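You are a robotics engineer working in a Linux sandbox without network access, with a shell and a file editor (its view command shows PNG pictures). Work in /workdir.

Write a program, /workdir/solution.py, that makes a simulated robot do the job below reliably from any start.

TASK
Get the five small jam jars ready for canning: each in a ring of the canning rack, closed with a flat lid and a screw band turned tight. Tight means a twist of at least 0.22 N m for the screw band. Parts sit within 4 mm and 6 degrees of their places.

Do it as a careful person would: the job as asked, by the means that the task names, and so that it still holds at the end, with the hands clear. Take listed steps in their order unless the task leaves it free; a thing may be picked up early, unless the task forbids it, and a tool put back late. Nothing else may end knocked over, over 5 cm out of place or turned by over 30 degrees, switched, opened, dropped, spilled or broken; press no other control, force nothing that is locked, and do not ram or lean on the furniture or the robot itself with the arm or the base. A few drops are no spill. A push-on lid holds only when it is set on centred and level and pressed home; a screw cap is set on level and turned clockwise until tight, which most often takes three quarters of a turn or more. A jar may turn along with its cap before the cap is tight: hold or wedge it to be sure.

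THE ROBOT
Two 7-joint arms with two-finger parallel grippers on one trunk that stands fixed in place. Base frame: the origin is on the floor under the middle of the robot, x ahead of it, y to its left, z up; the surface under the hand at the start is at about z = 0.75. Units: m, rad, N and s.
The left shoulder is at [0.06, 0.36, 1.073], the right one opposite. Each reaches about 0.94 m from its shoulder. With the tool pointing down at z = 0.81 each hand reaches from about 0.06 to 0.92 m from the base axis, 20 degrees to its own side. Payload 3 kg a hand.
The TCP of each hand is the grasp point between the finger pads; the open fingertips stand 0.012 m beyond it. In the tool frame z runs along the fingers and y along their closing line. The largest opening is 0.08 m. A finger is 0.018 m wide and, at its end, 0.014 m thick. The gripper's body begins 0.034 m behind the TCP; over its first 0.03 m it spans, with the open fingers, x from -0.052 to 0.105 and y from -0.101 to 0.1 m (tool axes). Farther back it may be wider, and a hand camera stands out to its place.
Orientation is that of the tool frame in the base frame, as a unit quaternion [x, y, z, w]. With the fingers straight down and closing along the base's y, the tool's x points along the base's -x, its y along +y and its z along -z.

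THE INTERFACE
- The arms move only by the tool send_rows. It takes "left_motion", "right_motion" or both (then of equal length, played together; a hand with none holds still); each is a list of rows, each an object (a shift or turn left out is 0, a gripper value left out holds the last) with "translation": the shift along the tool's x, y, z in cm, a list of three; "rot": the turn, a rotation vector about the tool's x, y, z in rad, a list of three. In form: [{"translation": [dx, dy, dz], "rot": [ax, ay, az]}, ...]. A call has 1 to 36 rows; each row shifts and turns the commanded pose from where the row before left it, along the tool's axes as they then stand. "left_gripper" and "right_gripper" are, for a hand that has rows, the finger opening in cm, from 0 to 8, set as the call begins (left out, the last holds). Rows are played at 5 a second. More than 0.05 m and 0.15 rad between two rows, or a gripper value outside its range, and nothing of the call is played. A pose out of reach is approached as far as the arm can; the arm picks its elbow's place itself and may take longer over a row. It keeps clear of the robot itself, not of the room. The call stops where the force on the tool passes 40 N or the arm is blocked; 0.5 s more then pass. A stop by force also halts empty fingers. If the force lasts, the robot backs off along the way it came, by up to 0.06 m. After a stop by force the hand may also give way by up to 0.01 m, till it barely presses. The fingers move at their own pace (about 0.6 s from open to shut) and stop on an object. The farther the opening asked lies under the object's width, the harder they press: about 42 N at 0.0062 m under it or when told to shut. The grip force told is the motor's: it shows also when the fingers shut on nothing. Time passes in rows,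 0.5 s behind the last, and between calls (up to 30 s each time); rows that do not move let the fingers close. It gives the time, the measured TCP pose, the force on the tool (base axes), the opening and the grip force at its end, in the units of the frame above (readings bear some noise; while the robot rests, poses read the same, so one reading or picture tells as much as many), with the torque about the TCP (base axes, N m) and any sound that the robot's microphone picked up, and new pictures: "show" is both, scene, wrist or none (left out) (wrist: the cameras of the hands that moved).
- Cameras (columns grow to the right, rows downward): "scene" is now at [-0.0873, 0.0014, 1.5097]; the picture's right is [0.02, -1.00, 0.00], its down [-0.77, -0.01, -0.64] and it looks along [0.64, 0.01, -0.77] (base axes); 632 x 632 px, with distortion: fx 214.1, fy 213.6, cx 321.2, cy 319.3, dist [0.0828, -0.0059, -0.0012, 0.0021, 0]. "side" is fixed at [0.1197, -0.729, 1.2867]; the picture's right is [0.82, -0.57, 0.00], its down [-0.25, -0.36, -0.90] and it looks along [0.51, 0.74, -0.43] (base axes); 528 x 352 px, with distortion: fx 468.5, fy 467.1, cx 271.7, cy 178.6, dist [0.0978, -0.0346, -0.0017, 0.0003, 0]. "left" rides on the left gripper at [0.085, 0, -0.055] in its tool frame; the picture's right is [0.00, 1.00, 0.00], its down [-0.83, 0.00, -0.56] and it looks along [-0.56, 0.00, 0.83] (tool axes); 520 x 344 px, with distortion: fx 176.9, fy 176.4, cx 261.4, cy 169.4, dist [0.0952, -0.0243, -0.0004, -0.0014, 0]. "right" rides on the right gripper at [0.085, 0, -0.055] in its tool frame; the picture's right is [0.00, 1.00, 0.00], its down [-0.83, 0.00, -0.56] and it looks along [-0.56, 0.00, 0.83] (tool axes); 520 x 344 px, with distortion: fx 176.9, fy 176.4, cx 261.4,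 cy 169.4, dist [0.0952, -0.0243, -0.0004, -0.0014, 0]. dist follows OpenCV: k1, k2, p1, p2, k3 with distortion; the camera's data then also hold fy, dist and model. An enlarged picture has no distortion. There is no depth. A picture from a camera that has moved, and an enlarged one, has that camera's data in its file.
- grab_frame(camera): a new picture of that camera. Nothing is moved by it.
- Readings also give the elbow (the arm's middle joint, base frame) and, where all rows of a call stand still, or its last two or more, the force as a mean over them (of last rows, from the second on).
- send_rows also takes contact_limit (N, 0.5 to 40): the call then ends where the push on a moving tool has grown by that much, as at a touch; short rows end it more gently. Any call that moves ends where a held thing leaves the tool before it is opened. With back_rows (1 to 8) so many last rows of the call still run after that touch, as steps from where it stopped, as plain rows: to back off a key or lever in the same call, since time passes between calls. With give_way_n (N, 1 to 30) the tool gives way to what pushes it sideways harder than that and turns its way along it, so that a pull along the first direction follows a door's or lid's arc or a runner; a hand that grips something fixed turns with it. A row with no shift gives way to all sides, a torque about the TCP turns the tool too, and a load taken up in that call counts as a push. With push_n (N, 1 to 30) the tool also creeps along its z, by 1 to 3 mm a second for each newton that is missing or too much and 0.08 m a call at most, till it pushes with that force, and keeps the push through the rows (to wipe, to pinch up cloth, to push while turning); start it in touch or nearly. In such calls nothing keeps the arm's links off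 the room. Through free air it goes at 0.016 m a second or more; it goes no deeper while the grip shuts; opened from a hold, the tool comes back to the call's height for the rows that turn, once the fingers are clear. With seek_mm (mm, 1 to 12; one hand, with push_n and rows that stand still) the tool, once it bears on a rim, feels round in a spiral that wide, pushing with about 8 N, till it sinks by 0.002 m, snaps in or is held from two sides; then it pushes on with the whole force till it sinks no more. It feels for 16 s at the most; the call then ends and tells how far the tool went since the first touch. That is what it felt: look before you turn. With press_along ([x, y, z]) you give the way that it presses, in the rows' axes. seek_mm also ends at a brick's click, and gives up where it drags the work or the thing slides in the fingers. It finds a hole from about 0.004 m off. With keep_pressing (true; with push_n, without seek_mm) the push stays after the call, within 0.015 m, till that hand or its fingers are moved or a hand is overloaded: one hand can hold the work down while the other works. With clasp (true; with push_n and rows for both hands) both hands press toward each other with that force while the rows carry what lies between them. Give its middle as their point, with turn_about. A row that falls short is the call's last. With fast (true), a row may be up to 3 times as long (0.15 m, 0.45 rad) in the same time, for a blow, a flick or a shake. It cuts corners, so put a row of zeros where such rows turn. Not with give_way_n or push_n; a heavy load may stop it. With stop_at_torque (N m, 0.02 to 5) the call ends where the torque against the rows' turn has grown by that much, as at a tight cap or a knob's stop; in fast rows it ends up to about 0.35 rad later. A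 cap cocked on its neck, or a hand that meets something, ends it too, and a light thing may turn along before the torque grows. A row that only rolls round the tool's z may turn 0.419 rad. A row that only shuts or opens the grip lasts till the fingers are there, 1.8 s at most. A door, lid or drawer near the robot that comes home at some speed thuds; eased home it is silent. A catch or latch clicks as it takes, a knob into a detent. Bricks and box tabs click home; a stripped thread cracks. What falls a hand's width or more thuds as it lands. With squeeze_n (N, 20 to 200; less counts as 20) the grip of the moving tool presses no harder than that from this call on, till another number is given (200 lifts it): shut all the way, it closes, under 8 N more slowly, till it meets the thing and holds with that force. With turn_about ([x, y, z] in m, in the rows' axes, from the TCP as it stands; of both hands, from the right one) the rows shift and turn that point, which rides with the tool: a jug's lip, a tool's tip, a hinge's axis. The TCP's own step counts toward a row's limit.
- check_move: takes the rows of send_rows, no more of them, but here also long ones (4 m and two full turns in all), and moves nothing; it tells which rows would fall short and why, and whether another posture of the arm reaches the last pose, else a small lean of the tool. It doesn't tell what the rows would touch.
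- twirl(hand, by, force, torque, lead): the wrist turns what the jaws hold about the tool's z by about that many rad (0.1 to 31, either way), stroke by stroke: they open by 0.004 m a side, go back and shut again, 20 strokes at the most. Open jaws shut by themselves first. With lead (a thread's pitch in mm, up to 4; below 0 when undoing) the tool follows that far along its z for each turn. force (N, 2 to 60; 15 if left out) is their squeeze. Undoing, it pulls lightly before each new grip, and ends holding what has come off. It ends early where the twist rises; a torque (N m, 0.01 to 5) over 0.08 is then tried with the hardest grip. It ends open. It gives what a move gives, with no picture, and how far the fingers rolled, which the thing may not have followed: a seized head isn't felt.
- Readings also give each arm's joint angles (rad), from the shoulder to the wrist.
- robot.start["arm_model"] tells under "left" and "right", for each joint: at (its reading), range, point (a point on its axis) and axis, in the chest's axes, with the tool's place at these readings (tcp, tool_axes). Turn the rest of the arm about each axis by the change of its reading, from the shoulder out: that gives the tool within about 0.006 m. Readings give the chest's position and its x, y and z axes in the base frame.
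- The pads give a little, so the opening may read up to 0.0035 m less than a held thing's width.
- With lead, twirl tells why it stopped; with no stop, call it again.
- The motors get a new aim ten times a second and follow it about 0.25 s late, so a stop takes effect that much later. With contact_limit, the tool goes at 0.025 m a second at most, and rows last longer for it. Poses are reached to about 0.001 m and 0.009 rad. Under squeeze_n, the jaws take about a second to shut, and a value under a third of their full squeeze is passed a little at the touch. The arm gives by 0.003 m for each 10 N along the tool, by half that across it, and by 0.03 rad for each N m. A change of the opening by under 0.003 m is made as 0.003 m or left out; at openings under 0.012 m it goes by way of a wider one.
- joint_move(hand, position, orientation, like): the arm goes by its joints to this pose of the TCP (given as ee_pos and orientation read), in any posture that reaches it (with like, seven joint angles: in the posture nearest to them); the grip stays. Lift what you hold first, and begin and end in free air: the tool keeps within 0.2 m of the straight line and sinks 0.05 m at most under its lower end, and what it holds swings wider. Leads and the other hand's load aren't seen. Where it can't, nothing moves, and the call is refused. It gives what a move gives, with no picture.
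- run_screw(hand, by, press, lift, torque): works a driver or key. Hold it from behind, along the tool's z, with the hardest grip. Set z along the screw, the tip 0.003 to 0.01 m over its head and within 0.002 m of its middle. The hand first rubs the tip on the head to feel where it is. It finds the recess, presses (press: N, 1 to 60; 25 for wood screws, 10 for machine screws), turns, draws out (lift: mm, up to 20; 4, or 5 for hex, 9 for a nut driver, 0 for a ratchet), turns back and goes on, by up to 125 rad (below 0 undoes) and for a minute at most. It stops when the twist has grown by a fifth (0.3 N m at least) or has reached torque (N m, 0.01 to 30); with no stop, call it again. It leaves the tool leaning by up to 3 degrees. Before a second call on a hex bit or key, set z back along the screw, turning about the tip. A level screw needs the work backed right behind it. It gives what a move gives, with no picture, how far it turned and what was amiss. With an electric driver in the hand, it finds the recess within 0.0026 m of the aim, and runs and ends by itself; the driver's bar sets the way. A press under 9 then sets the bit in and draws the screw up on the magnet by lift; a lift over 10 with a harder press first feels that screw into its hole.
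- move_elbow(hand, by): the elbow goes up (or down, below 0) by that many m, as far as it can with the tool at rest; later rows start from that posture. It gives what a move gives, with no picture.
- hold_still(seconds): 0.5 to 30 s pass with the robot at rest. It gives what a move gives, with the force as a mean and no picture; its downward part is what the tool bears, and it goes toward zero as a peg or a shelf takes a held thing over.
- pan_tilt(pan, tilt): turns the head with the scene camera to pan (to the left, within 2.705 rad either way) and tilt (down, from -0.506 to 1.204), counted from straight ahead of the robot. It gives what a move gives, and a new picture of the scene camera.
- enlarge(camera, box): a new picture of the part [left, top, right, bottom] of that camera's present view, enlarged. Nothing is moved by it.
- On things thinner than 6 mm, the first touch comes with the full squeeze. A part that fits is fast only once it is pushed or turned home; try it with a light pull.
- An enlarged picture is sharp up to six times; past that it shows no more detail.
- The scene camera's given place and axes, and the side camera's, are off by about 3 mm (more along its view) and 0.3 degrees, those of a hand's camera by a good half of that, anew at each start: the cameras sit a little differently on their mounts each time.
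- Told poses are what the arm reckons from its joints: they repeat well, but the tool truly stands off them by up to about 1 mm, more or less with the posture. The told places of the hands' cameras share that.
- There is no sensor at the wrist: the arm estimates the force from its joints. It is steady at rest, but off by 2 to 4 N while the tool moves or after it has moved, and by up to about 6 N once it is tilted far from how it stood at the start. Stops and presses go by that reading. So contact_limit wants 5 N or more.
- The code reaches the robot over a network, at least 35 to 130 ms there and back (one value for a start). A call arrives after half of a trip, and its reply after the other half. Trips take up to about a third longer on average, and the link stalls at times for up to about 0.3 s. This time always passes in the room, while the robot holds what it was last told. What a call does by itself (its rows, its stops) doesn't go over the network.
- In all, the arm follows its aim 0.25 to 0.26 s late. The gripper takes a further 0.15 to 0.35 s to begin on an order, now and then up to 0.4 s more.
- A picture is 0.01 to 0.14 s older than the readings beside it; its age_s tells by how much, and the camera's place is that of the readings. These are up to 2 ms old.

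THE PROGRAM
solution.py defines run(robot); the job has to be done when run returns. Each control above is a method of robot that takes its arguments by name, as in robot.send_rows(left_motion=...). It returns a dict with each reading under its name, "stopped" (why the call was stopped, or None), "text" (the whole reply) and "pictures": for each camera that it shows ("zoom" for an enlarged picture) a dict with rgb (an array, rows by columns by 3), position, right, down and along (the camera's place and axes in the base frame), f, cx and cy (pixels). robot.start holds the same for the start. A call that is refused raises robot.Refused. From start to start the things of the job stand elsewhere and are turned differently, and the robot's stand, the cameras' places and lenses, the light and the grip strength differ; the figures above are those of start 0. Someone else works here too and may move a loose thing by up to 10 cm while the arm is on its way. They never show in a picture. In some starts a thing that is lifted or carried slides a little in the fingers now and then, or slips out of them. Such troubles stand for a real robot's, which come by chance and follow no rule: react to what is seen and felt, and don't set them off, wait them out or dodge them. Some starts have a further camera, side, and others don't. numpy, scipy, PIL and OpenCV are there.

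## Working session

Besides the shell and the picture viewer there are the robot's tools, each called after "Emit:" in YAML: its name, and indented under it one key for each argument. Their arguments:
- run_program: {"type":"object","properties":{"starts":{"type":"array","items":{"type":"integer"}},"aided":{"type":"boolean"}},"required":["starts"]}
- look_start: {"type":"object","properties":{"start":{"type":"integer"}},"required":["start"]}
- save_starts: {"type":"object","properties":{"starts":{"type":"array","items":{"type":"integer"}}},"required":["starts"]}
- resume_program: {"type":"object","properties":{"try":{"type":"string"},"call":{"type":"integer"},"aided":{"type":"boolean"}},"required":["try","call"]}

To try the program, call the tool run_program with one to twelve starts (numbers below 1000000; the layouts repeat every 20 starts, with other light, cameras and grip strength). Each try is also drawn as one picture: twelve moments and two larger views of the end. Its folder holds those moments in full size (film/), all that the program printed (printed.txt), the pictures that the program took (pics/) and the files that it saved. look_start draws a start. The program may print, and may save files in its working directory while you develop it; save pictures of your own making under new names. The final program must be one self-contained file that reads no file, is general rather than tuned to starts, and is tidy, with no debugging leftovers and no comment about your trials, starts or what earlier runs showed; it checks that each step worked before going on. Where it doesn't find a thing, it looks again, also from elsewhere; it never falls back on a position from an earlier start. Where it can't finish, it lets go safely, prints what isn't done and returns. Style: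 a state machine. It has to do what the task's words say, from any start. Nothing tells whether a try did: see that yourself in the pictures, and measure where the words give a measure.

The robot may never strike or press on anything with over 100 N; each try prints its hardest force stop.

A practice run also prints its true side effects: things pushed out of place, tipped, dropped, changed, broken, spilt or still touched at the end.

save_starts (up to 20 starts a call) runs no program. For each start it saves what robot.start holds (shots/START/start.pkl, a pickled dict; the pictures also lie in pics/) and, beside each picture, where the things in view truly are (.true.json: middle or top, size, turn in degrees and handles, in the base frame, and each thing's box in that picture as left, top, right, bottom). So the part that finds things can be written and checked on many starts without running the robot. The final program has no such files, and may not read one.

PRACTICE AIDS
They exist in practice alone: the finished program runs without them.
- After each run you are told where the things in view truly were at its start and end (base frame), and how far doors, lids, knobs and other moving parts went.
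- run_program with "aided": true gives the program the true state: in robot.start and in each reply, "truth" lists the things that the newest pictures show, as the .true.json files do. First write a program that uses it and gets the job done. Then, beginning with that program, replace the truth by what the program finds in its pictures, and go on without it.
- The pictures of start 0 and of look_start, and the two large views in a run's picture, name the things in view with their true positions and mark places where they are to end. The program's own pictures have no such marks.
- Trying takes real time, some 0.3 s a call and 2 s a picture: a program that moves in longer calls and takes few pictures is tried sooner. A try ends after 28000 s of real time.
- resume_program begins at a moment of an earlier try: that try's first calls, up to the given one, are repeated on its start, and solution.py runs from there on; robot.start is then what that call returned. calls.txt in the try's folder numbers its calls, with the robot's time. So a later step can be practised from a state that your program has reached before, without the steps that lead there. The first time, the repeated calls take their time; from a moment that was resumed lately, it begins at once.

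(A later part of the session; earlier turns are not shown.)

```bash
cd /workdir && sed -n 520,1040p solution.py
```

```text
    def wall_share(self, colour, jar, heights):
        wall = np.vstack([circle(JAR_RADIUS, z, 24) for z in heights])
        outward = facing(wall, self.view.eye - jar.p)
        return self.share(colour, wall[outward >= min(0.3, outward.max()), :3] + jar.p)

    def shows_closed(self, jar):
        return (jar.quality > 0.18 and self.share(self.steel, circle(0.011, CLOSED_HEIGHT, 12, jar.p)) > 0.4
                and self.wall_share(self.gold, jar, [0.07]) > 0.2 and self.wall_share(self.dark, jar, [0.055]) > 0.4)

    def shows_lidded(self, jar):
        return (jar.quality > 0.36 and self.share(self.steel, circle(0.016, CLOSED_HEIGHT, 16, jar.p)) > 0.75
                and self.wall_share(self.dark * self.unexplained, jar, [0.008, 0.045, 0.054]) > 0.4)

    def holds_closed_jar(self, place):
        jar = self.view.locate(closed_top, [Pose(place, EYE)], 0.005, LEVEL)
        return self.shows_closed(jar) and norm(jar.p - place) < 0.011

    def find_things(self):
        for thing in [Thing(CLOSED_JAR, Pose(place, EYE)) for place in self.racked] + self.things:
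            self.explain(thing)
        for thing in itertools.chain(self.closed_jars(), self.open_jars(), self.lidded_jars(),
                                     self.fallen_jars(), self.bands(), self.lids()):
            self.explain(thing)
            self.things.append(thing)
        self.view.tensors.clear()

    def closed_jars(self):
        for pixel in self.blobs(self.gold, 14, 0.12):
            guess = Pose(self.seen_at(pixel, 0.072) - 0.072 * UP, EYE)
            jar = self.view.locate(closed_top, [guess], 0.027, LEVEL)
            if self.shows_closed(jar):
                yield Thing(CLOSED_JAR, jar)

    def open_jars(self):
        for pixel in self.blobs(self.jam, 12, 0.22):
            guesses = centred(self.seen_at(pixel, 0.055) - 0.018 * UP, JAR_HEIGHT, spun([EYE], 4))
            jar = self.view.locate(jar_mouth, guesses, 0.03, LEVEL, keep=2)
            if jar.quality > 0.33 and self.share(self.jam * self.unexplained, circle(0.012, 0.0675, 12, jar.p)) > 0.6:
                yield Thing(OPEN_JAR, jar)

    def steel_discs(self):
        """The middles of the lids in the picture, other than on the rack."""
        off_rack = self.steel * self.without(np.ones_like(self.steel), self.rack.p, RACK_RADIUS + 0.005, RING_TOP)
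        for pixel in self.blobs(off_rack - cv2.blur(off_rack * self.unexplained, (121, 121)), 10, 0.25):
            guesses = [Pose(self.view.on_plane(pixel, z), EYE) for z in (LID_STAND, TABLE)]
            lid = self.view.locate(lambda eye: circle(LID_RADIUS, LID_HEIGHT), guesses, 0.015, FLAT)
            if lid.quality > 0.22:
                yield self.view.project(lid.point(LID_HEIGHT)), lid.quality

    def lidded_jars(self):
        for pixel, quality in self.steel_discs():
            jar = Pose(self.seen_at(pixel, LIDDED_JAR.height) - LIDDED_JAR.height * UP, EYE, quality)
            if self.shows_lidded(jar):
                yield Thing(LIDDED_JAR, jar)

    def fallen_jars(self):
        rows, columns = np.indices(self.jam.shape, sparse=True)
        for pixel in self.blobs(self.jam, 12, 0.22):
            for _ in range(3):
                weight = self.jam * self.unexplained * (np.hypot(columns - pixel[0], rows - pixel[1]) < 48)
                pixel = np.array([np.sum(weight * columns), np.sum(weight * rows)]) / weight.sum()
            middle = self.seen_at(pixel, 0.035)
            if norm((middle - self.rack.p)[:2]) < RACK_RADIUS + 0.02:
                middle = self.seen_at(pixel, 0.05)
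            yield Thing(OPEN_JAR, Pose(middle - JAR_HEIGHT / 2 * UP, EYE), stands=False)

    def bands(self):
        for pixel in self.blobs(self.gold, 14, 0.12):
            middle = self.seen_at(pixel, BAND_HEIGHT / 2)
            band = self.view.locate(band_top, centred(middle, BAND_HEIGHT, [EYE] + LEANS), 0.027,
                                    (0.1, 0.1, 0.001, 0.2, 0.2, 1e-6))
            if band.quality > 0.22:
                middle = band.point(BAND_HEIGHT / 2)
                propped = self.seen_at(self.view.project(middle), BAND_HEIGHT / 2 + BAND_RADIUS * np.sin(band.tilt))
                yield Thing(BAND, band.moved(propped - middle))

    def lids(self):
        for pixel, quality in self.steel_discs():
            top = self.view.on_plane(pixel, LID_STAND + LID_HEIGHT)
            if self.lid_stands and not any_near(top, self.lid_stands, 0.015):
                top = self.view.on_plane(pixel, BOARD + LID_HEIGHT)
            yield Thing(LID, Pose(top - LID_HEIGHT * UP, EYE, quality))


# ---------------------------------------------------------------- close looks with a hand camera

SEEN = 0.33           # the least quality of a fit that counts as found
FAINTLY_SEEN = 0.2    # the same, of a part that is known to be there
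ON_SIDE = [turn(a * UP) @ turn(np.pi / 2 * EYE[1]) for a in steps(72)]
TIPS = [EYE] + [turn(8 * DEG * level(a)) for a in steps(4)]


def on_floors(p, floors, turns=(EYE,)):
    return [Pose(at_height(p, z), R) for z in floors for R in turns]


def stood_up(pose, height):
    """The upright pose that has the same point at this height."""
    return Pose(pose.point(height) - height * UP, EYE, pose.quality)


def kind_shown(view, jar):
    """The kind of jar, from the gold of a band, the red of jam and the white of a thread at this one's top."""
    def colours(image, *curves):
        return view.sample(image, view.project(np.vstack(curves)[:, :3] @ jar.R.T + jar.p))

    eye = jar.R.T @ (view.eye - jar.p)
    band = [near_side(circle(0.027, BAND_SEAT + BAND_HEIGHT / 2, 24), eye)]
    if unit(eye - CLOSED_HEIGHT * UP)[2] > 0.3 or len(band[0]) == 0:
        band.append(circle(0.0232, CLOSED_HEIGHT, 24))
    if np.mean(colours(view.hue, *band) < -0.35) > 0.5:
        return CLOSED_JAR
    mouth = [circle(radius, JAR_HEIGHT, 16) for radius in (0.005, 0.01, 0.014)]
    if not jar.lies and np.percentile(colours(view.redness, *mouth), 85) + np.median(colours(view.hue, *mouth)) < 0.31:
        return LIDDED_JAR
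    thread = view.contrast(*view.curves(jar_mouth, jar)[1:], coarse=True)
    return OPEN_JAR if np.median(thread) > 0.11 else None


def first_sure(view, span, attempts):
    """Tries one (part, outline, guesses, freedom) after the other, until a fit leaves no doubt.  Gives the best."""
    found = []
    for part, outline, guesses, freedom in attempts:
        poses = view.fits(outline, guesses, span, freedom, keep=8)
        for pose in poses:
            shown = kind_shown(view, pose) if part in JAR_KINDS else part
            if shown != part:   # gold is unmistakable, the other colours may be lost in glare or shadow
                pose.quality *= 0.0 if shown == CLOSED_JAR else 0.6
        found.append(Thing(part, best(poses)))
        if found[-1].pose.quality > (0.55 if outline is jar_mouth else 0.44):
            break
    return max(found, key=lambda thing: thing.pose.quality)


def flat_attempts(thing, floors):
    part, outline = thing.part, lid_top if thing.part == LID else band_top
    yield part, outline, on_floors(thing.middle, floors), TILTED
    for z in floors:
        yield part, outline, centred(at_height(thing.middle, z + part.height / 2 + 0.007), part.height, LEANS), TILTED


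def standing_attempts(jar, floor, freedom):
    attempts = [(OPEN_JAR, jar_mouth, on_floors(jar.middle, [floor], spun([EYE], 12)), freedom),
                (LIDDED_JAR, lidded_top, on_floors(jar.middle, [floor], TIPS), TILTED),
                (CLOSED_JAR, closed_top, on_floors(jar.middle, [floor, floor + 0.006]), freedom)]
    return sorted(attempts, key=lambda attempt: attempt[0] != jar.part)


def jar_attempts(jar):
    for floor in sorted((TABLE, BOARD, BOARD + RING_TOP), key=lambda z: abs(z - jar.pose.p[2])):
        leaning, lying = (at_height(jar.middle, floor + z) for z in (0.043, JAR_RADIUS))
        yield from standing_attempts(jar, floor, TILTED)
        yield OPEN_JAR, jar_mouth, centred(leaning, JAR_HEIGHT, spun(LEANS, 4)), TILTED
        yield CLOSED_JAR, closed_top, centred(leaning, JAR_HEIGHT, LEANS), TILTED
        for ways in (ON_SIDE[:36], ON_SIDE[36:]):
            yield OPEN_JAR, jar_side, centred(lying, JAR_HEIGHT, spun(ways[::2], 4)), TUMBLED
            yield CLOSED_JAR, closed_side, centred(lying, JAR_HEIGHT, ways), TUMBLED


def find(view, thing):
    """The thing as it shows near its known place, however it lies."""
    if thing.part in JAR_KINDS:
        return first_sure(view, 0.033, jar_attempts(thing))
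    return first_sure(view, 0.033, flat_attempts(thing, (LID_STAND, BOARD, TABLE) if thing.part == LID else (BOARD, TABLE)))


def on_its_floor(thing):
    """An upright thing's pose, with the height of what it stands on where that is plain."""
    p = stood_up(thing.pose, thing.part.height).p
    over = 0.009 if thing.part == CLOSED_JAR else 0.003
    return Pose(next((at_height(p, z) for z in (LID_STAND, BOARD, TABLE) if -0.003 < p[2] - z < over), p), EYE)


def with_thread_start(view, jar):
    """The fit with the thread's ends in their places, which makes its height exact."""
    screwed = (Pose(jar.point(THREAD_PITCH * a / (2 * np.pi)), jar.R @ turn(a * UP)) for a in steps(18) - np.pi)
    return best(view.refine(jar_mouth, pose, FLAT) for pose in screwed)


def find_standing_jar(view, jar):
    seen = first_sure(view, 0.025, standing_attempts(jar, TABLE, FLAT))
    if seen.pose.quality < SEEN:
        seen = first_sure(view, 0.025, standing_attempts(jar, TABLE, TILTED))
    elif seen.part == OPEN_JAR:
        seen.pose = with_thread_start(view, seen.pose)
    return Thing(seen.part, stood_up(seen.pose, seen.part.height))


def find_neck(view, jar):
    return view.locate(jar_neck, [Pose(jar.pose.p, R) for R in spun([EYE], 12)], 0.012, LEVEL)


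def find_near(view, outline, guess, span=0.008, rises=(0.0,)):
    """A part that is about where it is expected, but may have shifted or tipped."""
    return view.locate(outline, [Pose(guess.p + z * UP, R @ guess.R) for z in rises for R in TIPS], span, TILTED, keep=8)


def stands_in_ring(view, place):
    jar = find_near(view, closed_top, Pose(place, EYE), 0.012, (0.0, RING_TOP - RACK_FLOOR))
    off = jar.point(CLOSED_HEIGHT) - place - CLOSED_HEIGHT * UP
    return (jar.quality > FAINTLY_SEEN and kind_shown(view, jar) == CLOSED_JAR and jar.tilt < 8 * DEG
            and abs(off[2]) < 0.013 and norm(off[:2]) < 0.016)


# ---------------------------------------------------------------- the hands

DOWN = np.diag([-1.0, 1.0, -1.0])
FINGERTIP = 0.012
MAX_OPENING = 0.08
MAX_STRETCH = 0.71      # from the shoulder to the wrist
EASY_STRETCH = 0.68
MAX_ROLL = 135 * DEG    # of the last joint, from the middle of its range
GIVE = 0.0003           # m for each N along the tool


class Trouble(Exception):
    """A step did not work out.  The job goes on from a new survey."""


def hand_points(opening):
    """Points on the outside of the fingers, the gripper's body, its camera and the wrist."""
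    product = itertools.product
    fingers = [(x, side * (opening / 2 + out), z) for x, side in product((-0.01, 0.01), (-1, 1))
               for out, z in ((0, FINGERTIP), (0.014, FINGERTIP), (0.021, -0.01), (0.027, -0.03))]
    body = product((-0.032, 0, 0.032), np.linspace(-0.101, 0.101, 9), (-0.034, -0.09))
    back = product((-0.052,), (-0.04, 0, 0.04), (-0.04, -0.064))
    camera = product((0.06, 0.085, 0.105), (-0.02, 0.02), (-0.034, -0.075))
    wrist = [circle(radius, z, 12)[:, :3] for radius, z in ((0.055, -0.13), (0.06, -0.17), (0.075, -0.22))]
    return np.vstack([fingers, list(body), list(back), list(camera)] + wrist)


def points_down(tool):
    return tool.axis[2] < -0.7


def grip_in_part(height, spin, tilt):
    """The tool in a round part's frame.  A tilt above 0 raises the camera."""
    return Pose(height * UP, turn(spin * UP) @ turn(tilt * EYE[1]) @ DOWN)


class Hand:
    """One arm with its gripper and camera."""

    def __init__(self, robot, side, readings):
        self.robot, self.side, self.readings = robot, side, readings
        self.sign = 1 if side == "left" else -1
        self.shoulder = np.array([0.06, self.sign * 0.36, 1.073])
        self.home = Pose(np.array([0.32, self.sign * 0.58, 1.0]), DOWN)
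        picture = robot.start["pictures"][side]
        self.lens = {key: picture[key] for key in ("f", "cx", "cy")}
        self.picture_size = np.array(picture["rgb"].shape[1::-1])
        axes = np.transpose([picture["right"], picture["down"], picture["along"]])
        self.camera = self.pose.inverse().then(Pose(np.array(picture["position"]), axes))
        self.camera_error = self.load = None

    def reading(self, name):
        return self.readings[f"{self.side}_{name}"]

    @property
    def pose(self):
        return Pose(np.array(self.reading("ee_pos")), Rotation.from_quat(self.reading("orientation")).as_matrix())

    @property
    def opening(self):
        return self.reading("gripper_width")

    @property
    def loaded(self):
        """Whether shut fingers still have a part between them."""
        return self.opening > 0.04

    @property
    def parked(self):
        return norm(self.pose.p - self.home.p) < 0.02

    @property
    def wound_up(self):
        """Turns of the tool carry the elbow or the wrist round to the side, where the arm reaches less."""
        joints = self.reading("joint angles")
        return abs(joints[2]) > 0.8 or abs(joints[4]) > 1.2

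    def middle_yaw(self, p):
        return bearing(p - self.shoulder) - self.sign * 45 * DEG

    def roll(self, pose):
        """How far the last joint stands from the middle of its range, counter-clockwise from above."""
        yaw = bearing(-(swing(pose.axis, -UP) @ pose.R)[:, 0])
        return (yaw - self.middle_yaw(pose.p) + np.pi) % (2 * np.pi) - np.pi

    def upright(self, p, roll):
        return Pose(p, turn((self.middle_yaw(p) + roll) * UP) @ DOWN)

    def stretch(self, pose):
        arm = pose.point(-0.207) - self.shoulder
        along = arm @ pose.axis
        return np.hypot(along, norm(arm - along * pose.axis) - 0.088)

    def within_reach(self, pose):
        """The pose, drawn toward the shoulder as far as needed."""
        while self.stretch(pose) > EASY_STRETCH:
            pose = pose.moved(0.01 * unit(self.shoulder - pose.point(-0.207)))
        return pose

    def way(self, start, goal, step=0.045, turn_step=0.135):
        """Poses along a straight line.  A tool that points down turns the way that its last joint allows."""
        shift, whole = goal.p - start.p, turn_between(start.R, goal.R)
        steep = not (points_down(start) and points_down(goal))
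        yaws = [self.middle_yaw(pose.p) + self.roll(pose) for pose in (start, goal)]
        angle = norm(whole) if steep else abs(yaws[1] - yaws[0]) + np.arccos(np.clip(start.axis @ goal.axis, -1, 1))

        def turned(share):
            if steep:
                return start.R @ turn(share * whole)
            axis = unit(start.axis + share * (goal.axis - start.axis))
            return swing(-UP, axis) @ turn((yaws[0] + share * (yaws[1] - yaws[0])) * UP) @ DOWN

        count = int(max(norm(shift) / step, angle / turn_step)) + 1
        shares = (np.arange(count) + 0.5) / count if count > 1 else []
        return [Pose(start.p + share * shift, turned(share)) for share in [*shares, 1.0]]

    def rows(self, goals, **pace):
        poses = [self.pose]
        for goal in goals:
            poses += self.way(poses[-1], goal, **pace)
        return [{"translation": (100 * a.R.T @ (b.p - a.p)).tolist(), "rot": turn_between(a.R, b.R).tolist()}
                for a, b in zip(poses, poses[1:])]

    def send(self, rows, opening=None, **options):
        """Plays rows and tells why they were stopped, if they were.  A load has to stay in the fingers."""
        if opening is not None:
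            options[f"{self.side}_gripper"] = 100 * min(opening, MAX_OPENING)
        for first in range(0, len(rows), 36):
            self.readings.update(self.robot.send_rows(**{f"{self.side}_motion": rows[first:first + 36]}, **options))
            if self.readings["stopped"]:
                break
        stopped = self.readings["stopped"]
        if self.load is not None and (not self.loaded or "left the tool" in (stopped or "")):
            lost, self.load = self.load, None
            raise Trouble(f"the {lost.grip.name} has slipped out")
        return stopped

    def move(self, *goals, opening=None, **pace):
        stopped = self.send(self.rows(goals, **pace), opening)
        if stopped or norm(self.pose.p - goals[-1].p) > 0.012 or norm(turn_between(self.pose.R, goals[-1].R)) > 5 * DEG:
            raise Trouble(f"the {self.side} hand did not get through: {stopped}")

    def settle(self, goal, tolerance=0.0007):
        for _ in range(3):
            if norm(self.pose.p - goal.p) < tolerance and norm(turn_between(self.pose.R, goal.R)) < 0.6 * DEG:
                return
            self.move(goal)

    def feel(self, goal, slack, force=7, step=0.004):
        """Goes to the goal slowly and gives the way that is left.  A touch farther off than the slack is tried again."""
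        for _ in range(3):
            before = self.pose.p
            stopped = self.send(self.rows([goal], step=step), contact_limit=force)
            if not stopped or norm(self.pose.p - goal.p) < slack or norm(self.pose.p - before) < 0.002:
                break
        return norm(self.pose.p - goal.p)

    def spin(self, angle, step=0.4):
        """Turns the tool about its own axis, counter-clockwise from above."""
        count = int(abs(angle) / step) + 1
        self.send([{"rot": [0, 0, -angle / count]}] * count)

    def grip(self, opening):
        self.send([{}], opening)

    def holds(self, part):
        return abs(self.opening - part.width) < 0.0035

    def swing_to(self, pose):
        """Goes to a pose in free air by the joints, into the posture with the elbow on top."""
        arm = pose.p - self.shoulder
        out = norm(arm[:2]) - 0.5
        like = [-self.sign * bearing(arm), 3.2 * out, 0, 2.3 - 3.5 * out, 0, 1, self.sign * self.roll(pose) - np.pi / 4]
        self.readings.update(self.robot.joint_move(hand=self.side, position=pose.p.tolist(), like=[float(q) for q in like],
                                                   orientation=Rotation.from_matrix(pose.R).as_quat().tolist()))
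        if self.readings["stopped"]:
            raise Trouble(f"the {self.side} arm was stopped: {self.readings['stopped']}")

    def look(self, points, margin):
        """An enlarged picture that holds these points, each with this margin around it."""
        camera = self.pose.then(self.camera)
        d = (np.atleast_2d(points) - camera.p) @ camera.R
        slope, half = d[:, :2] / d[:, 2:], margin * norm(d)[:, None] / d[:, 2:] ** 2
        low, high = self.lens["f"] * (slope - half).min(axis=0), self.lens["f"] * (slope + half).max(axis=0)
        size = self.picture_size * np.clip(max((high - low) / self.picture_size), 0.2, 1)
        corner = np.clip([self.lens["cx"], self.lens["cy"]] + (low + high - size) / 2, 0, self.picture_size - size)
        box = [int(v) for v in (*corner, *(corner + size))]
        picture = self.robot.enlarge(camera=self.side, box=box)["pictures"]["zoom"]
        return View(picture, 0.0 if self.camera_error is None else -self.pose.R @ self.camera_error)


# ---------------------------------------------------------------- room for the hands

class Room:
    """The things on the table as upright cylinders."""

    def __init__(self, survey, apart_from=None):
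        self.survey = survey
        cylinders = [(*survey.rack.p[:2], RACK_RADIUS, BOARD + RING_TOP)]
        cylinders += [(*p[:2], JAR_RADIUS, p[2] + CLOSED_HEIGHT) for p in survey.racked]
        cylinders += [(*p[:2], 0.036, LID_STAND) for p in survey.lid_stands
                      if apart_from is None or not any_near(apart_from.middle, [p], 0.03)]
        cylinders += [(*thing.middle[:2], *thing.bounds()) for thing in survey.things if thing is not apart_from]
        self.x, self.y, self.radius, self.top = np.transpose(cylinders)

    def clearance(self, pose, points):
        """The least gap from these points of the tool to anything.

        Sideways gaps count less, as the survey knows places less well than heights; gaps to
        the table count more, as fingertips have to come close to it.
        """
        points = points @ pose.R.T + pose.p
        beside = np.hypot(points[:, :1] - self.x, points[:, 1:2] - self.y) - self.radius - 0.006
        board = np.maximum(self.survey.off_board(points) - 0.006, 4 * (points[:, 2] - BOARD))
        return min(np.maximum(beside, 2 * (points[:, 2:] - self.top)).min(), board.min(), 4 * (points[:, 2].min() - TABLE))


# ---------------------------------------------------------------- the job

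@dataclass(eq=False)
class Load:
    """What a hand holds, how it sits there, and the hand's pose at which it may be let go."""
    thing: Thing
    grip: Part
    in_hand: Pose
    refuge: Pose

    @property
    def tilt(self):
        return np.arctan2(self.in_hand.axis[0], -self.in_hand.axis[2])

    def points(self):
        """Points on its outside, with room for it to slide down in the fingers."""
        rims = np.vstack([circle(self.grip.radius, z, 12)[:, :3] for z in (-0.012, self.grip.height)])
        return rims @ self.in_hand.R.T + self.in_hand.p


@dataclass(eq=False)
class Plan:
    hand: Hand
    grip: Part
    pose: Pose
    tilt: float
    cost: float


LOOK_BACK = 0.07        # from a part's top back along the tool to the TCP, when looking at it
OVER_ALL = 0.865        # an empty hand travels with all of it above this
SWING_HEIGHT = 0.94     # of the TCP, for a move by the joints
OVERLAP = -0.008        # a gap at which the margins around things are used up
FRONT = 0.49            # nearer than this the table is for working on
GRIP_TILTS = np.array([0, 8, -8, 16, -16, 24, -24, 32]) * DEG
LYING_TILTS = np.array([66, 70, -90, -110]) * DEG   # the last two can only move a lying jar, not stand it up
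SCREW_PUSH = 10
TWIST = 0.33            # aimed at; the task asks for 0.22
MAX_TROUBLES = 25
MAX_SEARCHES = 3
MAX_TIME = 3600


class Job:
    """The state machine.  Each state does one step, checks it and names the next state."""

    def __init__(self, robot):
        self.robot = robot
        self.readings = dict(robot.start)
        self.left, self.right = (Hand(robot, side, self.readings) for side in ("left", "right"))
        self.hands = (self.left, self.right)
        self.seen = self.head_lens = self.jar = None
        self.misses = []
        self.troubles = self.searches = self.jars_done = 0

    def run(self):
        state = self.survey
        while state is not None and self.troubles < MAX_TROUBLES + 5:
            give_up = self.troubles >= MAX_TROUBLES or self.readings["time_s"] > MAX_TIME
            if give_up and state in (self.survey, self.take_lid, self.check_lid, self.take_band):
                state = self.finish
            try:
                state = state()
            except Exception as trouble:
                self.note(trouble)
                state = self.recover
        if self.jars_done == JARS:
            print("All five jars stand closed in the rack.")
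        else:
            print(f"Not done: {JARS - self.jars_done} of the jars are not closed and in the rack.")

    def note(self, trouble):
        print("Trouble:", trouble)
        self.troubles += 1

    # ------------------------------------------------------------ states

    def survey(self):
        """Looks over the table with the head camera."""
        for hand in self.hands:
            self.park(hand)
        if self.head_lens is None:
            self.head_lens = self.robot.pan_tilt(pan=0.0, tilt=0.8)["pictures"]["scene"]
        f, cx, cy = (self.head_lens[key] for key in ("f", "cx", "cy"))
        boxes = [[int(v) for v in (cx + f * u, cy - f * 0.27, cx + f * (u + 0.6), cy + f * 0.33)] for u in (-0.8, -0.3, 0.2)]
        pictures = [self.robot.enlarge(camera="scene", box=box)["pictures"]["zoom"] for box in boxes]
        seen = Survey(View(stitch(pictures)), self.seen)
        if seen.rack.quality < 0.15:
            raise Trouble("the rack does not show")
        self.seen = seen
        all_show = len(seen.racked) == self.jars_done and self.jars_done + len(seen.all(*JAR_KINDS)) >= JARS
        return self.choose_jar if all_show else self.inspect

    def inspect(self):
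        """Sees from close by which rings hold a closed jar all the way down, and which jars lie on the rack."""
        self.see_rack(self.left)
        seated, astray = [], []
        for place in ring_places(self.seen.rack):
            view = self.look_at(self.left, place + 0.04 * UP, 0.06)
```

```bash
cd /workdir && sed -n 1040,1557p solution.py
```

```text
            view = self.look_at(self.left, place + 0.04 * UP, 0.06)
            if stands_in_ring(view, place):
                seated.append(place)
                continue
            jar = find(view, Thing(CLOSED_JAR, Pose(place + 0.012 * UP, EYE)))
            if jar.pose.quality > SEEN and not any_near(jar.middle, [other.middle for other in astray], 0.04):
                astray.append(Thing(jar.part, jar.pose, stands=False))
        astray = [jar for jar in astray if not any_near(jar.middle, seated, 0.04)]
        taken = seated + [jar.middle for jar in astray]
        self.seen.things = astray + [thing for thing in self.seen.things if not any_near(thing.middle, taken, 0.045)]
        if len(seated) < self.jars_done:
            self.note("a jar does not stand in its ring")
        self.seen.racked, self.jars_done = seated, len(seated)
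        return self.choose_jar

    def choose_jar(self):
        """A jar that is begun comes first, then one that is in the way."""
        if self.jars_done == JARS:
            return self.finish
        self.jar = self.choose(JAR_KINDS, lambda jar: JAR_KINDS.index(jar.part) + norm((jar.middle - [0.4, 0, 0])[:2]))
        return self.search if self.jar is None else self.fetch_jar

    def fetch_jar(self):
        """Stands the jar upright on a free spot in front of the board."""
        if not (self.jar.stands and self.good_work_spot(self.jar.pose.p)):
            plan = self.approach(self.hands, self.jar)
            self.take(plan, self.jar)
            self.set_down(plan.hand, self.work_spot(plan.hand))
            if abs(plan.tilt) > 45 * DEG:
                return self.survey
        self.calibrate(self.right)
        self.see_jar(self.right, (-45, 45, -125)[self.missed(self.jar.middle) % 3] * DEG)
        return {OPEN_JAR: self.take_lid, LIDDED_JAR: self.check_lid, CLOSED_JAR: self.screw}[self.jar.part]

    def take_lid(self):
        lid = self.choose([LID], lambda lid: 0.5 * (lid.pose.quality < SEEN) - lid.middle[1])
        if lid is None:
            return self.search
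        self.take(self.approach(self.hands, lid), lid)
        return self.put_lid if self.right.load else self.hand_over

    def put_lid(self):
        """Lets the lid go with the fingertips just over the jar's rim."""
        hand = self.right
        self.hover(hand, lid_top, hand.roll(hand.pose))
        seat = self.holding_at(hand, self.jar.pose.point(LID_SEAT))
        seat.p[2] = self.jar.pose.p[2] + JAR_HEIGHT + FINGERTIP + 0.0012 + 0.009 * norm(seat.axis[:2])
        hand.move(seat.moved(0.004 * UP), step=0.02)
        hand.settle(seat, 0.0006)
        self.release(hand)
        self.jar.part = LIDDED_JAR
        return self.check_lid

    def check_lid(self):
        """A lid that sits askew is taken off and put on again."""
        hand = self.right
        self.travel(hand, hand.upright(self.jar.pose.point(JAR_HEIGHT + 0.05), hand.roll(hand.pose)), LID.opening)
        view = hand.look(self.jar.pose.point(JAR_HEIGHT), 0.05)
        lid = Thing(LID, find_near(view, lid_top, self.jar.pose.moved(LID_SEAT * UP), 0.018))
        if lid.pose.quality < SEEN:
            raise Trouble("the lid is not on the jar")
        neck = find_neck(view, self.jar)
        if neck.quality > 0.55:
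            self.note_jar(neck)
        if lid.pose.tilt < 4.5 * DEG and any_near(lid.middle, [self.jar.pose.p], 0.003):
            return self.take_band
        self.note("the lid sits askew")
        self.take(self.plan([hand], LID, lid.pose, self.room(self.jar), [0.0], hand.roll(hand.pose)), lid)
        self.jar.part = OPEN_JAR
        return self.put_lid

    def take_band(self):
        band = self.choose([BAND], lambda band: band.middle[0] - 0.3 * band.middle[1])
        if band is None:
            return self.search
        plan = self.approach(self.hands, band)
        self.take(plan, band)
        return self.put_band if self.right.load and not plan.tilt else self.hand_over

    def hand_over(self):
        """Lays a lid or band down where the right hand can take it straight from above."""
        hand = self.right if self.right.load else self.left
        part = hand.load.thing.part
        self.set_down(hand, self.free_spot())
        return self.take_lid if part == LID else self.take_band

    def put_band(self):
        hand = self.right
        self.hover(hand, band_top, MAX_ROLL)
        seat = self.holding_at(hand, self.jar.pose.point(BAND_SEAT))
        above = seat.moved((LID_SEAT + LID_HEIGHT + 0.003 - BAND_SEAT) * UP)
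        hand.move(above, step=0.02)
        hand.settle(above)
        if hand.feel(seat, 0.01, 6, 0.002) > 0.0115:
            raise Trouble("the band does not go over the lid")
        self.jar.part = CLOSED_JAR
        self.stroke(hand, 2 * MAX_ROLL)
        return self.screw

    def screw(self):
        """Runs the band down until it sinks no more and takes the jar along."""
        hand = self.right
        for _ in range(5):
            band = self.see_band(hand, MAX_ROLL)
            angle = max(0, band.p[2] - TABLE - BAND_SEAT) * 2 * np.pi / THREAD_PITCH + 60 * DEG
            self.close_on(hand, BAND, Thing(BAND, band), hand.upright(band.point(BAND.grip_height), MAX_ROLL))
            self.stroke(hand, min(angle, 2 * MAX_ROLL))
            if angle < 2 * MAX_ROLL:
                return self.tighten
        raise Trouble("the band does not run down")

    def tighten(self):
        """Lifts the jar by its band, holds it with the left hand and twists."""
        top, side = self.right, self.left
        roll = 125 * DEG - top.middle_yaw(self.jar.pose.p)
        self.see_band(top, roll)
        spot = self.jar.pose.p
        hold = self.side_hold(spot)
        ready = Pose(hold.point(-0.14), hold.R)
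        self.travel(side, ready, MAX_OPENING)
        self.close_on(top, JAR_BY_BAND, self.jar, top.upright(self.jar.pose.point(JAR_BY_BAND.grip_height), roll))
        self.seen.things.remove(self.jar)
        top.move(top.pose.moved((hold.p[2] - 0.027 - TABLE) * UP), step=0.025)
        try:
            side.move(Pose(hold.point(-0.045), hold.R))
            if side.feel(hold, 0.003, 10, 0.005) > 0.003:
                raise Trouble("the left hand met the jar")
            tight = self.twist(top, side)
        finally:
            side.grip(MAX_OPENING)
            side.move(ready)
        self.set_down(top, spot)
        if not tight:
            raise Trouble("the band is not tight")
        return self.rack

    def rack(self):
        """Stands the closed jar in the farthest free ring."""
        free = [p for p in ring_places(self.seen.rack) if not any_near(p, self.seen.racked, 0.03)]
        goal = max(free, key=lambda p: p[0] - self.missed(p))
        into = self.plan(self.hands, JAR_BY_BAND, Pose(goal, EYE), self.room(self.jar))
        hand = into.hand
        self.calibrate(hand)
        if not self.see_rack(hand):
            raise Trouble("the rack is not where it was")
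        place = min(ring_places(self.seen.rack), key=lambda p: norm(p - goal))
        into = self.plan([hand], JAR_BY_BAND, Pose(place, EYE), self.room(self.jar))
        self.take(self.approach([hand], self.jar, JAR_BY_BAND, [into.tilt], hand.roll(into.pose)), self.jar)
        self.carry(hand, into.pose.moved((RING_TOP + 0.008) * UP))
        self.measure_load(hand, hand.look([hand.pose.p, place], 0.045), closed_top, trusted=0.5)
        self.lower_into_ring(hand, self.holding_at(hand, place))
        self.release(hand)
        hand.move(Pose(hand.pose.point(-0.04), hand.pose.R))
        self.misses = []
        self.jars_done += 1
        return self.survey

    def search(self):
        """Looks for what the head camera does not show, with the hand cameras over the table."""
        self.searches += 1
        if self.searches > MAX_SEARCHES:
            return self.finish
        self.seen.things = [thing for thing in self.seen.things if self.missed(thing.middle) < 3]
        self.misses = []
        for hand in self.hands:
            for x, y in ((0.47, 0.42), (0.76, 0.42), (0.76, 0.05), (0.47, 0.05)):
                self.seen.add(self.look_at(hand, np.array([x, hand.sign * y, TABLE]), 0.15))
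        return self.choose_jar

    def recover(self):
        """Frees both hands.  What they still hold goes back to where it came from."""
        for hand in sorted(self.hands, key=lambda hand: hand.load is not None):
            if hand.load is not None and hand.loaded:
                try:
                    self.carry(hand, hand.load.refuge.moved(0.02 * UP))
                except Trouble as trouble:
                    self.note(trouble)
            if hand.load is not None and hand.loaded:
                hand.feel(hand.pose.moved(-0.15 * UP), 0)
            hand.load = None
            if not hand.parked:
                hand.grip(hand.opening + (0.016 if hand.loaded else 0.008))
                hand.send(hand.rows([Pose(hand.pose.point(-0.05), hand.pose.R)]))
        return self.survey

    def finish(self):
        for hand in self.hands:
            self.park(hand)

    # ------------------------------------------------------------ choosing

    def room(self, apart_from=None):
        return Room(self.seen, apart_from)

    def missed(self, p):
        """How often a step has failed at this place."""
        return sum(any_near(p, [miss], 0.04) for miss in self.misses)

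    def choose(self, parts, cost):
        """The cheapest thing of these kinds.  One in front comes sooner, one where steps have failed later."""
        things = [thing for thing in self.seen.all(*parts) if self.missed(thing.middle) < 3]
        return min(things, key=lambda t: cost(t) + self.missed(t.middle) - 0.8 * (t.middle[0] < FRONT), default=None)

    def side_hold(self, spot):
        """The left hand's pose for holding a jar that has been lifted off this spot."""
        return Pose(at_height(spot, TABLE + 0.118), turn(-95 * DEG * UP) @ turn(-85 * DEG * EYE[1]) @ DOWN)

    def elbow_room(self, spot, apart_from=None):
        return min((norm((t.middle - spot)[:2]) - 0.11 for t in self.seen.things if t is not apart_from), default=1.0)

    def work_room(self, spot):
        hold, points, room = self.side_hold(spot), hand_points(MAX_OPENING), self.room(self.jar)
        return min(self.elbow_room(spot, self.jar), self.seen.off_board(spot) - JAR_RADIUS,
                   *(room.clearance(Pose(hold.point(back), hold.R), points) for back in np.linspace(0, -0.14, 5)))

    def good_work_spot(self, p):
        return 0.36 < p[0] < 0.45 and -0.19 < p[1] < 0.11 and self.work_room(at_height(p, TABLE)) > 0

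    def work_spot(self, hand):
        spots = [np.array([x, y, TABLE]) for x in (0.41, 0.38) for y in (-0.05, 0.0, -0.1, 0.05, -0.14, 0.09, -0.17)]
        room, points = self.room(), hand_points(MAX_OPENING)
        return max(spots, key=lambda s: min(self.work_room(s), room.clearance(self.resting(hand, s), points), 0.012))

    def free_spot(self):
        spots = [np.array([x, y, TABLE]) for x in (0.43, 0.38) for y in (0.08, -0.18, 0.15, 0.0, -0.1, -0.25)]
        return max(spots, key=lambda spot: min(self.elbow_room(spot), self.seen.off_board(spot) - 0.04, 0.015))

    def plan(self, hands, grip, pose, room, tilts=None, roll=None):
        """The best way for one of these hands to hold a part in this pose."""
        if tilts is None:
            tilts = LYING_TILTS if pose.lies else GRIP_TILTS
        base, points = Pose(pose.p, swing(UP, pose.axis)), hand_points(grip.opening)
        otherwise = (0, -1.5, 1.5)[self.missed(pose.p) % 3]
        plans = []
        for hand, tilt, spin in itertools.product(hands, tilts, steps(72 if pose.lies else 36)):
            tool = base.then(grip_in_part(grip.grip_height, spin, tilt))
            stretch = max(hand.stretch(tool), hand.stretch(tool.moved(0.06 * UP)))
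            if tool.axis[2] > -0.72 or stretch > MAX_STRETCH or abs(hand.roll(tool)) > MAX_ROLL:
                continue
            gap = min(room.clearance(Pose(tool.point(back), tool.R), points) for back in (0, -0.03))
            usual = hand.sign * 45 * DEG + otherwise if roll is None else roll
            second_grip = tilt < -1 or (hand is self.left and grip in (LID, BAND))
            cost = (max(0, 0.012 - gap) * 150 + max(0, 0.003 - gap) * 600 + max(0, stretch - EASY_STRETCH) * 30
                    + 0.4 * bool(tilt) + abs(tilt) + 1.5 * second_grip + 0.1 * abs(hand.roll(tool) - usual) + 0.5 * stretch)
            if gap > OVERLAP:
                plans.append(Plan(hand, grip, tool, tilt, cost))
        if not plans:
            self.misses.append(pose.p)
            raise Trouble(f"no hand gets at the {grip.name}")
        return min(plans, key=lambda plan: plan.cost)

    # ------------------------------------------------------------ moving

    def travel(self, hand, goal, opening=None):
        """Brings an empty hand to the goal, over the top of everything."""
        if points_down(goal) and points_down(hand.pose) and (hand.parked or hand.wound_up):
            self.swing_over(hand, goal)
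        start, points = hand.pose, hand_points(MAX_OPENING)
        ends = [pose.moved(max(0, OVER_ALL - pose.p[2] - (points @ pose.R[2]).min()) * UP) for pose in (start, goal)]
        if norm((goal.p - start.p)[:2]) < 0.03 and norm(turn_between(start.R, goal.R)) < 0.3:
            ends = []
        hand.move(*(end for end, pose in zip(ends, (start, goal)) if end.p[2] > pose.p[2] + 0.002), goal, opening=opening)

    def swing_over(self, hand, goal):
        start, over = (hand.within_reach(pose.moved(max(0, SWING_HEIGHT - pose.p[2]) * UP)) for pose in (hand.pose, goal))
        if hand.pose.p[2] < SWING_HEIGHT - 0.005:
            hand.send(hand.rows([hand.pose.moved(max(0, OVER_ALL + FINGERTIP - hand.pose.p[2]) * UP), start]))
        if hand.pose.p[2] < OVER_ALL:
            raise Trouble(f"the {hand.side} hand does not come up")
        try:
            hand.swing_to(over)
        except self.robot.Refused:
            hand.move(over)

    def park(self, hand):
        if not hand.parked:
            if not points_down(hand.pose):
                self.travel(hand, hand.home)
            self.swing_over(hand, hand.home)

    def make_way_for(self, hand):
        self.park(self.right if hand is self.left else self.left)

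    def carry(self, hand, goal):
        """Brings a load to the goal as low as the things on the way allow."""
        start, room = hand.pose, self.room()
        points = np.vstack([hand_points(hand.opening), hand.load.points()])
        enough = np.clip(min(room.clearance(pose, points) for pose in (start, goal)) - 0.001, 0.005, 0.012)
        lane = [None] + [np.array([0.42, y, 0]) for y in (start.p[1], goal.p[1])]
        ways = []
        for rise, via in itertools.product(np.arange(0, 0.16, 0.015), lane):
            z = max(start.p[2], goal.p[2]) + rise
            stops = [Pose(at_height(pose.p, z), pose.R) for pose in (start, goal)]
            if via is not None:
                straight = hand.way(*stops)
                stops.insert(1, Pose(at_height(via, z), straight[len(straight) // 2].R))
            poses = [pose for a, b in zip(stops, stops[1:]) for pose in hand.way(a, b, step=0.02)]
            if max(hand.stretch(pose) for pose in poses) < MAX_STRETCH + 0.004:
                ways.append((min(room.clearance(pose, points) for pose in poses), stops))
                if ways[-1][0] > enough:
                    break
        gap, stops = max(ways, key=lambda way: way[0], default=(-1, []))
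        if gap < OVERLAP:
            raise Trouble(f"there is no free way for the {hand.load.grip.name}")
        hand.move(*stops, goal, step=0.03)

    def holding_at(self, hand, p, R=None):
        """The hand's pose that stands its load upright at p, with the least turn from R or from where it is."""
        held = Pose(p, (hand.pose.R if R is None else R) @ hand.load.in_hand.R)
        return held.upright().then(hand.load.in_hand.inverse())

    def resting(self, hand, spot):
        """The hand's pose at which its load rests on this spot."""
        tilt = hand.load.tilt
        if tilt > 45 * DEG:
            return self.holding_at(hand, spot, turn(hand.sign * 90 * DEG * UP) @ turn(tilt * EYE[1]) @ DOWN)
        if tilt < -45 * DEG:
            return Pose(spot + JAR_RADIUS * UP, turn(-hand.sign * 45 * DEG * UP) @ turn((tilt + np.pi / 2) * EYE[1]) @ DOWN)
        roll = np.clip(hand.roll(hand.pose), -2, 2)
        if abs(tilt) > 5 * DEG:   # the fingers lean toward the shoulder, which keeps the wrist bent
            roll = hand.sign * (45 if tilt > 0 else -115) * DEG
        return self.holding_at(hand, spot, turn((hand.middle_yaw(spot) + roll) * UP) @ turn(tilt * EYE[1]) @ DOWN)

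    # ------------------------------------------------------------ looking

    def look_at(self, hand, p, margin):
        """A picture of a wide place, from as steeply above it as the arm reaches."""
        self.make_way_for(hand)
        outward = turn(bearing(p - hand.shoulder) * UP)
        R = outward @ DOWN
        self.travel(hand, hand.within_reach(Pose(p + outward @ [-0.115, 0, 0.28] - R @ hand.camera.p, R)), MAX_OPENING)
        return hand.look([p, p + 0.04 * UP], margin)

    def approach(self, hands, thing, grip=None, tilts=None, roll=None):
        """Goes over the thing and looks, until it shows where a hand is about to take it."""
        room = self.room(thing)
        plan = self.plan(hands, grip or thing.part, thing.pose, room, tilts, roll)
        for _ in range(4):
            hand = self.back_from(plan)
            seen = find(hand.look([thing.pose.p, thing.pose.point(thing.part.height)], 0.06), thing)
            other = any_near(seen.middle, self.seen.racked, 0.015) or grip and (seen.part != thing.part or seen.pose.lies)
            if seen.pose.quality < SEEN or other:
                self.misses.append(thing.middle)
                raise Trouble(f"the {thing.part.name} is not where it was")
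            thing.part, thing.pose = seen.part, seen.pose if seen.pose.tilt > 5 * DEG else on_its_floor(seen)
            if thing.pose.lies:
                plan = self.plan(hands, thing.part, thing.pose, room)
                self.make_way_for(plan.hand)
                self.swing_over(plan.hand, plan.pose)
                self.back_from(plan)
                return plan
            how = FLAT_LID if thing.part == LID and thing.pose.p[2] < BOARD + 0.008 else grip or thing.part
            before, plan = plan, self.plan([hand], how, thing.pose, room, tilts, hand.roll(plan.pose))
            if norm(plan.pose.p - before.pose.p) < 0.015 and norm(turn_between(plan.pose.R, before.pose.R)) < 12 * DEG:
                return plan
        self.misses.append(thing.middle)
        raise Trouble(f"the {thing.part.name} does not show the same twice")

    def back_from(self, plan):
        """Brings the plan's hand to where it looks at the part from; not straight above it, where it shows only glare."""
        back = LOOK_BACK + max(0.0, plan.grip.height - plan.grip.grip_height)
        aside = 50 * DEG * np.sign(plan.hand.roll(plan.pose)) if 12 * DEG < plan.tilt < 45 * DEG else 0.0
        self.make_way_for(plan.hand)
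        self.travel(plan.hand, Pose(plan.pose.point(-back), plan.pose.R @ turn(aside * UP)), plan.grip.opening)
        return plan.hand

    def note_jar(self, seen):
        if seen.quality < SEEN:
            self.misses.append(self.jar.middle)
            raise Trouble("the jar is not where it stood")
        self.jar.pose = Pose(at_height(seen.p, TABLE), EYE)

    def see_jar(self, hand, roll):
        self.travel(hand, hand.upright(self.jar.pose.point(JAR_HEIGHT + 0.05), roll), MAX_OPENING)
        jar = find_standing_jar(hand.look(self.jar.pose.point(JAR_HEIGHT), 0.05), self.jar)
        self.note_jar(jar.pose)
        self.jar.part = jar.part
        return jar.pose

    def calibrate(self, hand):
        """Finds how far the hand's camera sits off its told place, from two opposite views of the jar."""
        self.make_way_for(hand)
        if hand.camera_error is not None:
            return
        (p0, R0), (p1, R1) = ((self.see_jar(hand, roll * hand.sign).p, hand.pose.R) for roll in (-90 * DEG, 90 * DEG))
        if norm(p0 - p1) > 0.014:
            raise Trouble("the jar has moved between two looks")
        self.jar.pose = Pose(at_height((p0 + p1) / 2, TABLE), EYE)
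        hand.camera_error = (R0.T @ (p0 - self.jar.pose.p) + R1.T @ (p1 - self.jar.pose.p)) / 2

    def measure_load(self, hand, view, outline, trusted=0.0):
        """Measures how the load sits between the fingers.  A fit below the trusted quality only confirms it."""
        seen = find_near(view, outline, hand.pose.then(hand.load.in_hand), rises=(0.002, 0.0, -0.002, -0.005))
        if seen.quality < FAINTLY_SEEN:
            raise Trouble(f"the {hand.load.grip.name} has moved in the fingers")
        if seen.quality > trusted:
            hand.load.in_hand = hand.pose.inverse().then(seen)

    def hover(self, hand, outline, roll):
        """Holds the load over the jar and measures both in one picture."""
        top = self.jar.pose.point(JAR_HEIGHT)
        self.carry(hand, hand.upright(top + (0.05 + hand.load.grip.grip_height) * UP, roll))
        view = hand.look([hand.pose.point(0.005), top], 0.036)
        self.measure_load(hand, view, outline)
        self.note_jar(find_neck(view, self.jar))

    def see_band(self, hand, roll):
        """Looks at the band on the jar from above."""
        goal = hand.upright(self.jar.pose.point(CLOSED_HEIGHT + 0.035), roll)
        if norm(hand.pose.p - goal.p) < 0.06:
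            hand.move(Pose(goal.p, hand.pose.R), opening=BAND.opening)
            hand.spin(roll - hand.roll(hand.pose))
        self.travel(hand, goal, BAND.opening)
        view = hand.look(self.jar.pose.point(JAR_HEIGHT), 0.05)
        band = find_near(view, band_top, self.jar.pose.moved(BAND_SEAT * UP), 0.015, (0.0, 0.005))
        band = stood_up(band, BAND_HEIGHT / 2)
        self.note_jar(band)
        return band

    def see_rack(self, hand):
        """Measures the rack from above and tells whether it showed."""
        middle = at_height(self.seen.rack.p, BOARD)
        guesses = [Pose(middle, turn(a * UP)) for a in steps(48, 2 * np.pi / JARS)]
        rack = self.look_at(hand, middle, 0.125).locate(rack_plate, guesses, 0.02, SWIVELLED, keep=5)
        shows = rack.quality > SEEN - 0.03 * len(self.seen.racked)
        if shows:
            self.seen.rack = rack
        return shows

    # ------------------------------------------------------------ taking and putting

    def close_on(self, hand, grip, thing, tool):
        """Comes down along the tool and shuts the fingers on the thing."""
        above = Pose(tool.point(-FINGERTIP - 0.01 - max(0.0, grip.height - grip.grip_height)), tool.R)
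        hand.move(above, opening=grip.opening, step=0.03)
        hand.settle(above, 0.0015)
        if hand.feel(tool, 0.003, step=0.005) > 0.003:
            self.misses.append(thing.middle)
            raise Trouble(f"the fingers met something at the {grip.name}")
        hand.settle(tool, 0.001)
        hand.grip(0)
        if not hand.holds(grip):
            self.misses.append(thing.middle)
            raise Trouble(f"the fingers did not shut on the {grip.name}")
        hand.load = Load(thing, grip, hand.pose.inverse().then(thing.pose), hand.pose)
        hand.load.in_hand.p[1] = 0.0

    def take(self, plan, thing):
        hand = plan.hand
        self.close_on(hand, plan.grip, thing, plan.pose)
        self.seen.things = [other for other in self.seen.things if other is not thing]
        hand.move(hand.pose.moved(0.025 * UP), step=0.015)

    def set_down(self, hand, spot):
        """Puts the load on this spot of the table.  A jar held from the side is turned upright on the way."""
        load, goal = hand.load, self.resting(hand, spot)
        if load.tilt > 45 * DEG:
            self.carry(hand, Pose(spot + 0.1 * UP, DOWN))
            hand.move(Pose(hand.pose.p, goal.R), goal.moved(0.02 * UP), step=0.025)
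        else:
            self.carry(hand, goal.moved(0.02 * UP))
        load.refuge = goal
        hand.feel(goal.moved(-0.006 * UP), 0.009, 6, 0.003)
        self.release(hand)
        load.thing.pose, load.thing.stands = Pose(spot, EYE), load.tilt > -45 * DEG
        self.seen.things.append(load.thing)
        hand.move(Pose(hand.pose.point(-0.05), hand.pose.R))

    def lower_into_ring(self, hand, seat):
        """Lets the held jar down.  Where it catches on the ring, tries again a little to the side."""
        for shift in [0.0] + around(0.002):
            over = seat.moved(shift + (RING_TOP + 0.001) * UP)
            hand.move(over)
            hand.settle(over)
            if hand.feel(seat.moved(shift - 0.004 * UP), 0.008) < 0.012:
                return
        raise Trouble("the jar does not go into its ring")

    def release(self, hand):
        opening, hand.load = hand.load.grip.opening, None
        hand.grip(opening)

    # ------------------------------------------------------------ screwing

    def stroke(self, hand, angle):
        """Turns the held band clockwise about its own axis, pressing it on, and lets go."""
        held, count = hand.load.in_hand, int(angle / 0.135) + 1
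        rows = [{"rot": (-held.axis * angle / count).tolist()}] * count
        hand.send(rows, push_n=SCREW_PUSH, turn_about=held.point(BAND_HEIGHT / 2).tolist())
        hand.send([{"translation": [0, 0, -100 * GIVE * SCREW_PUSH]}])
        self.release(hand)

    def twist(self, top, side):
        """Turns the band in small steps against the other hand, until that hand bears the twist."""
        def torque():
            self.readings.update(self.robot.hold_still(seconds=0.5))
            return -side.reading("torque")[2]

        start = top.pose
        for _ in range(4):
            free = torque()
            side.grip(0)
            if not side.holds(OPEN_JAR):
                raise Trouble("the left hand does not hold the jar")
            for _ in range(22):
                top.spin(-2.5 * DEG)
                loaded = torque()
                if loaded - free > TWIST:
                    break
            side.grip(MAX_OPENING)
            if loaded - max(free, torque()) > 0.9 * TWIST:
                return True
            top.move(start)
        return False


def run(robot):
    Job(robot).run()
```

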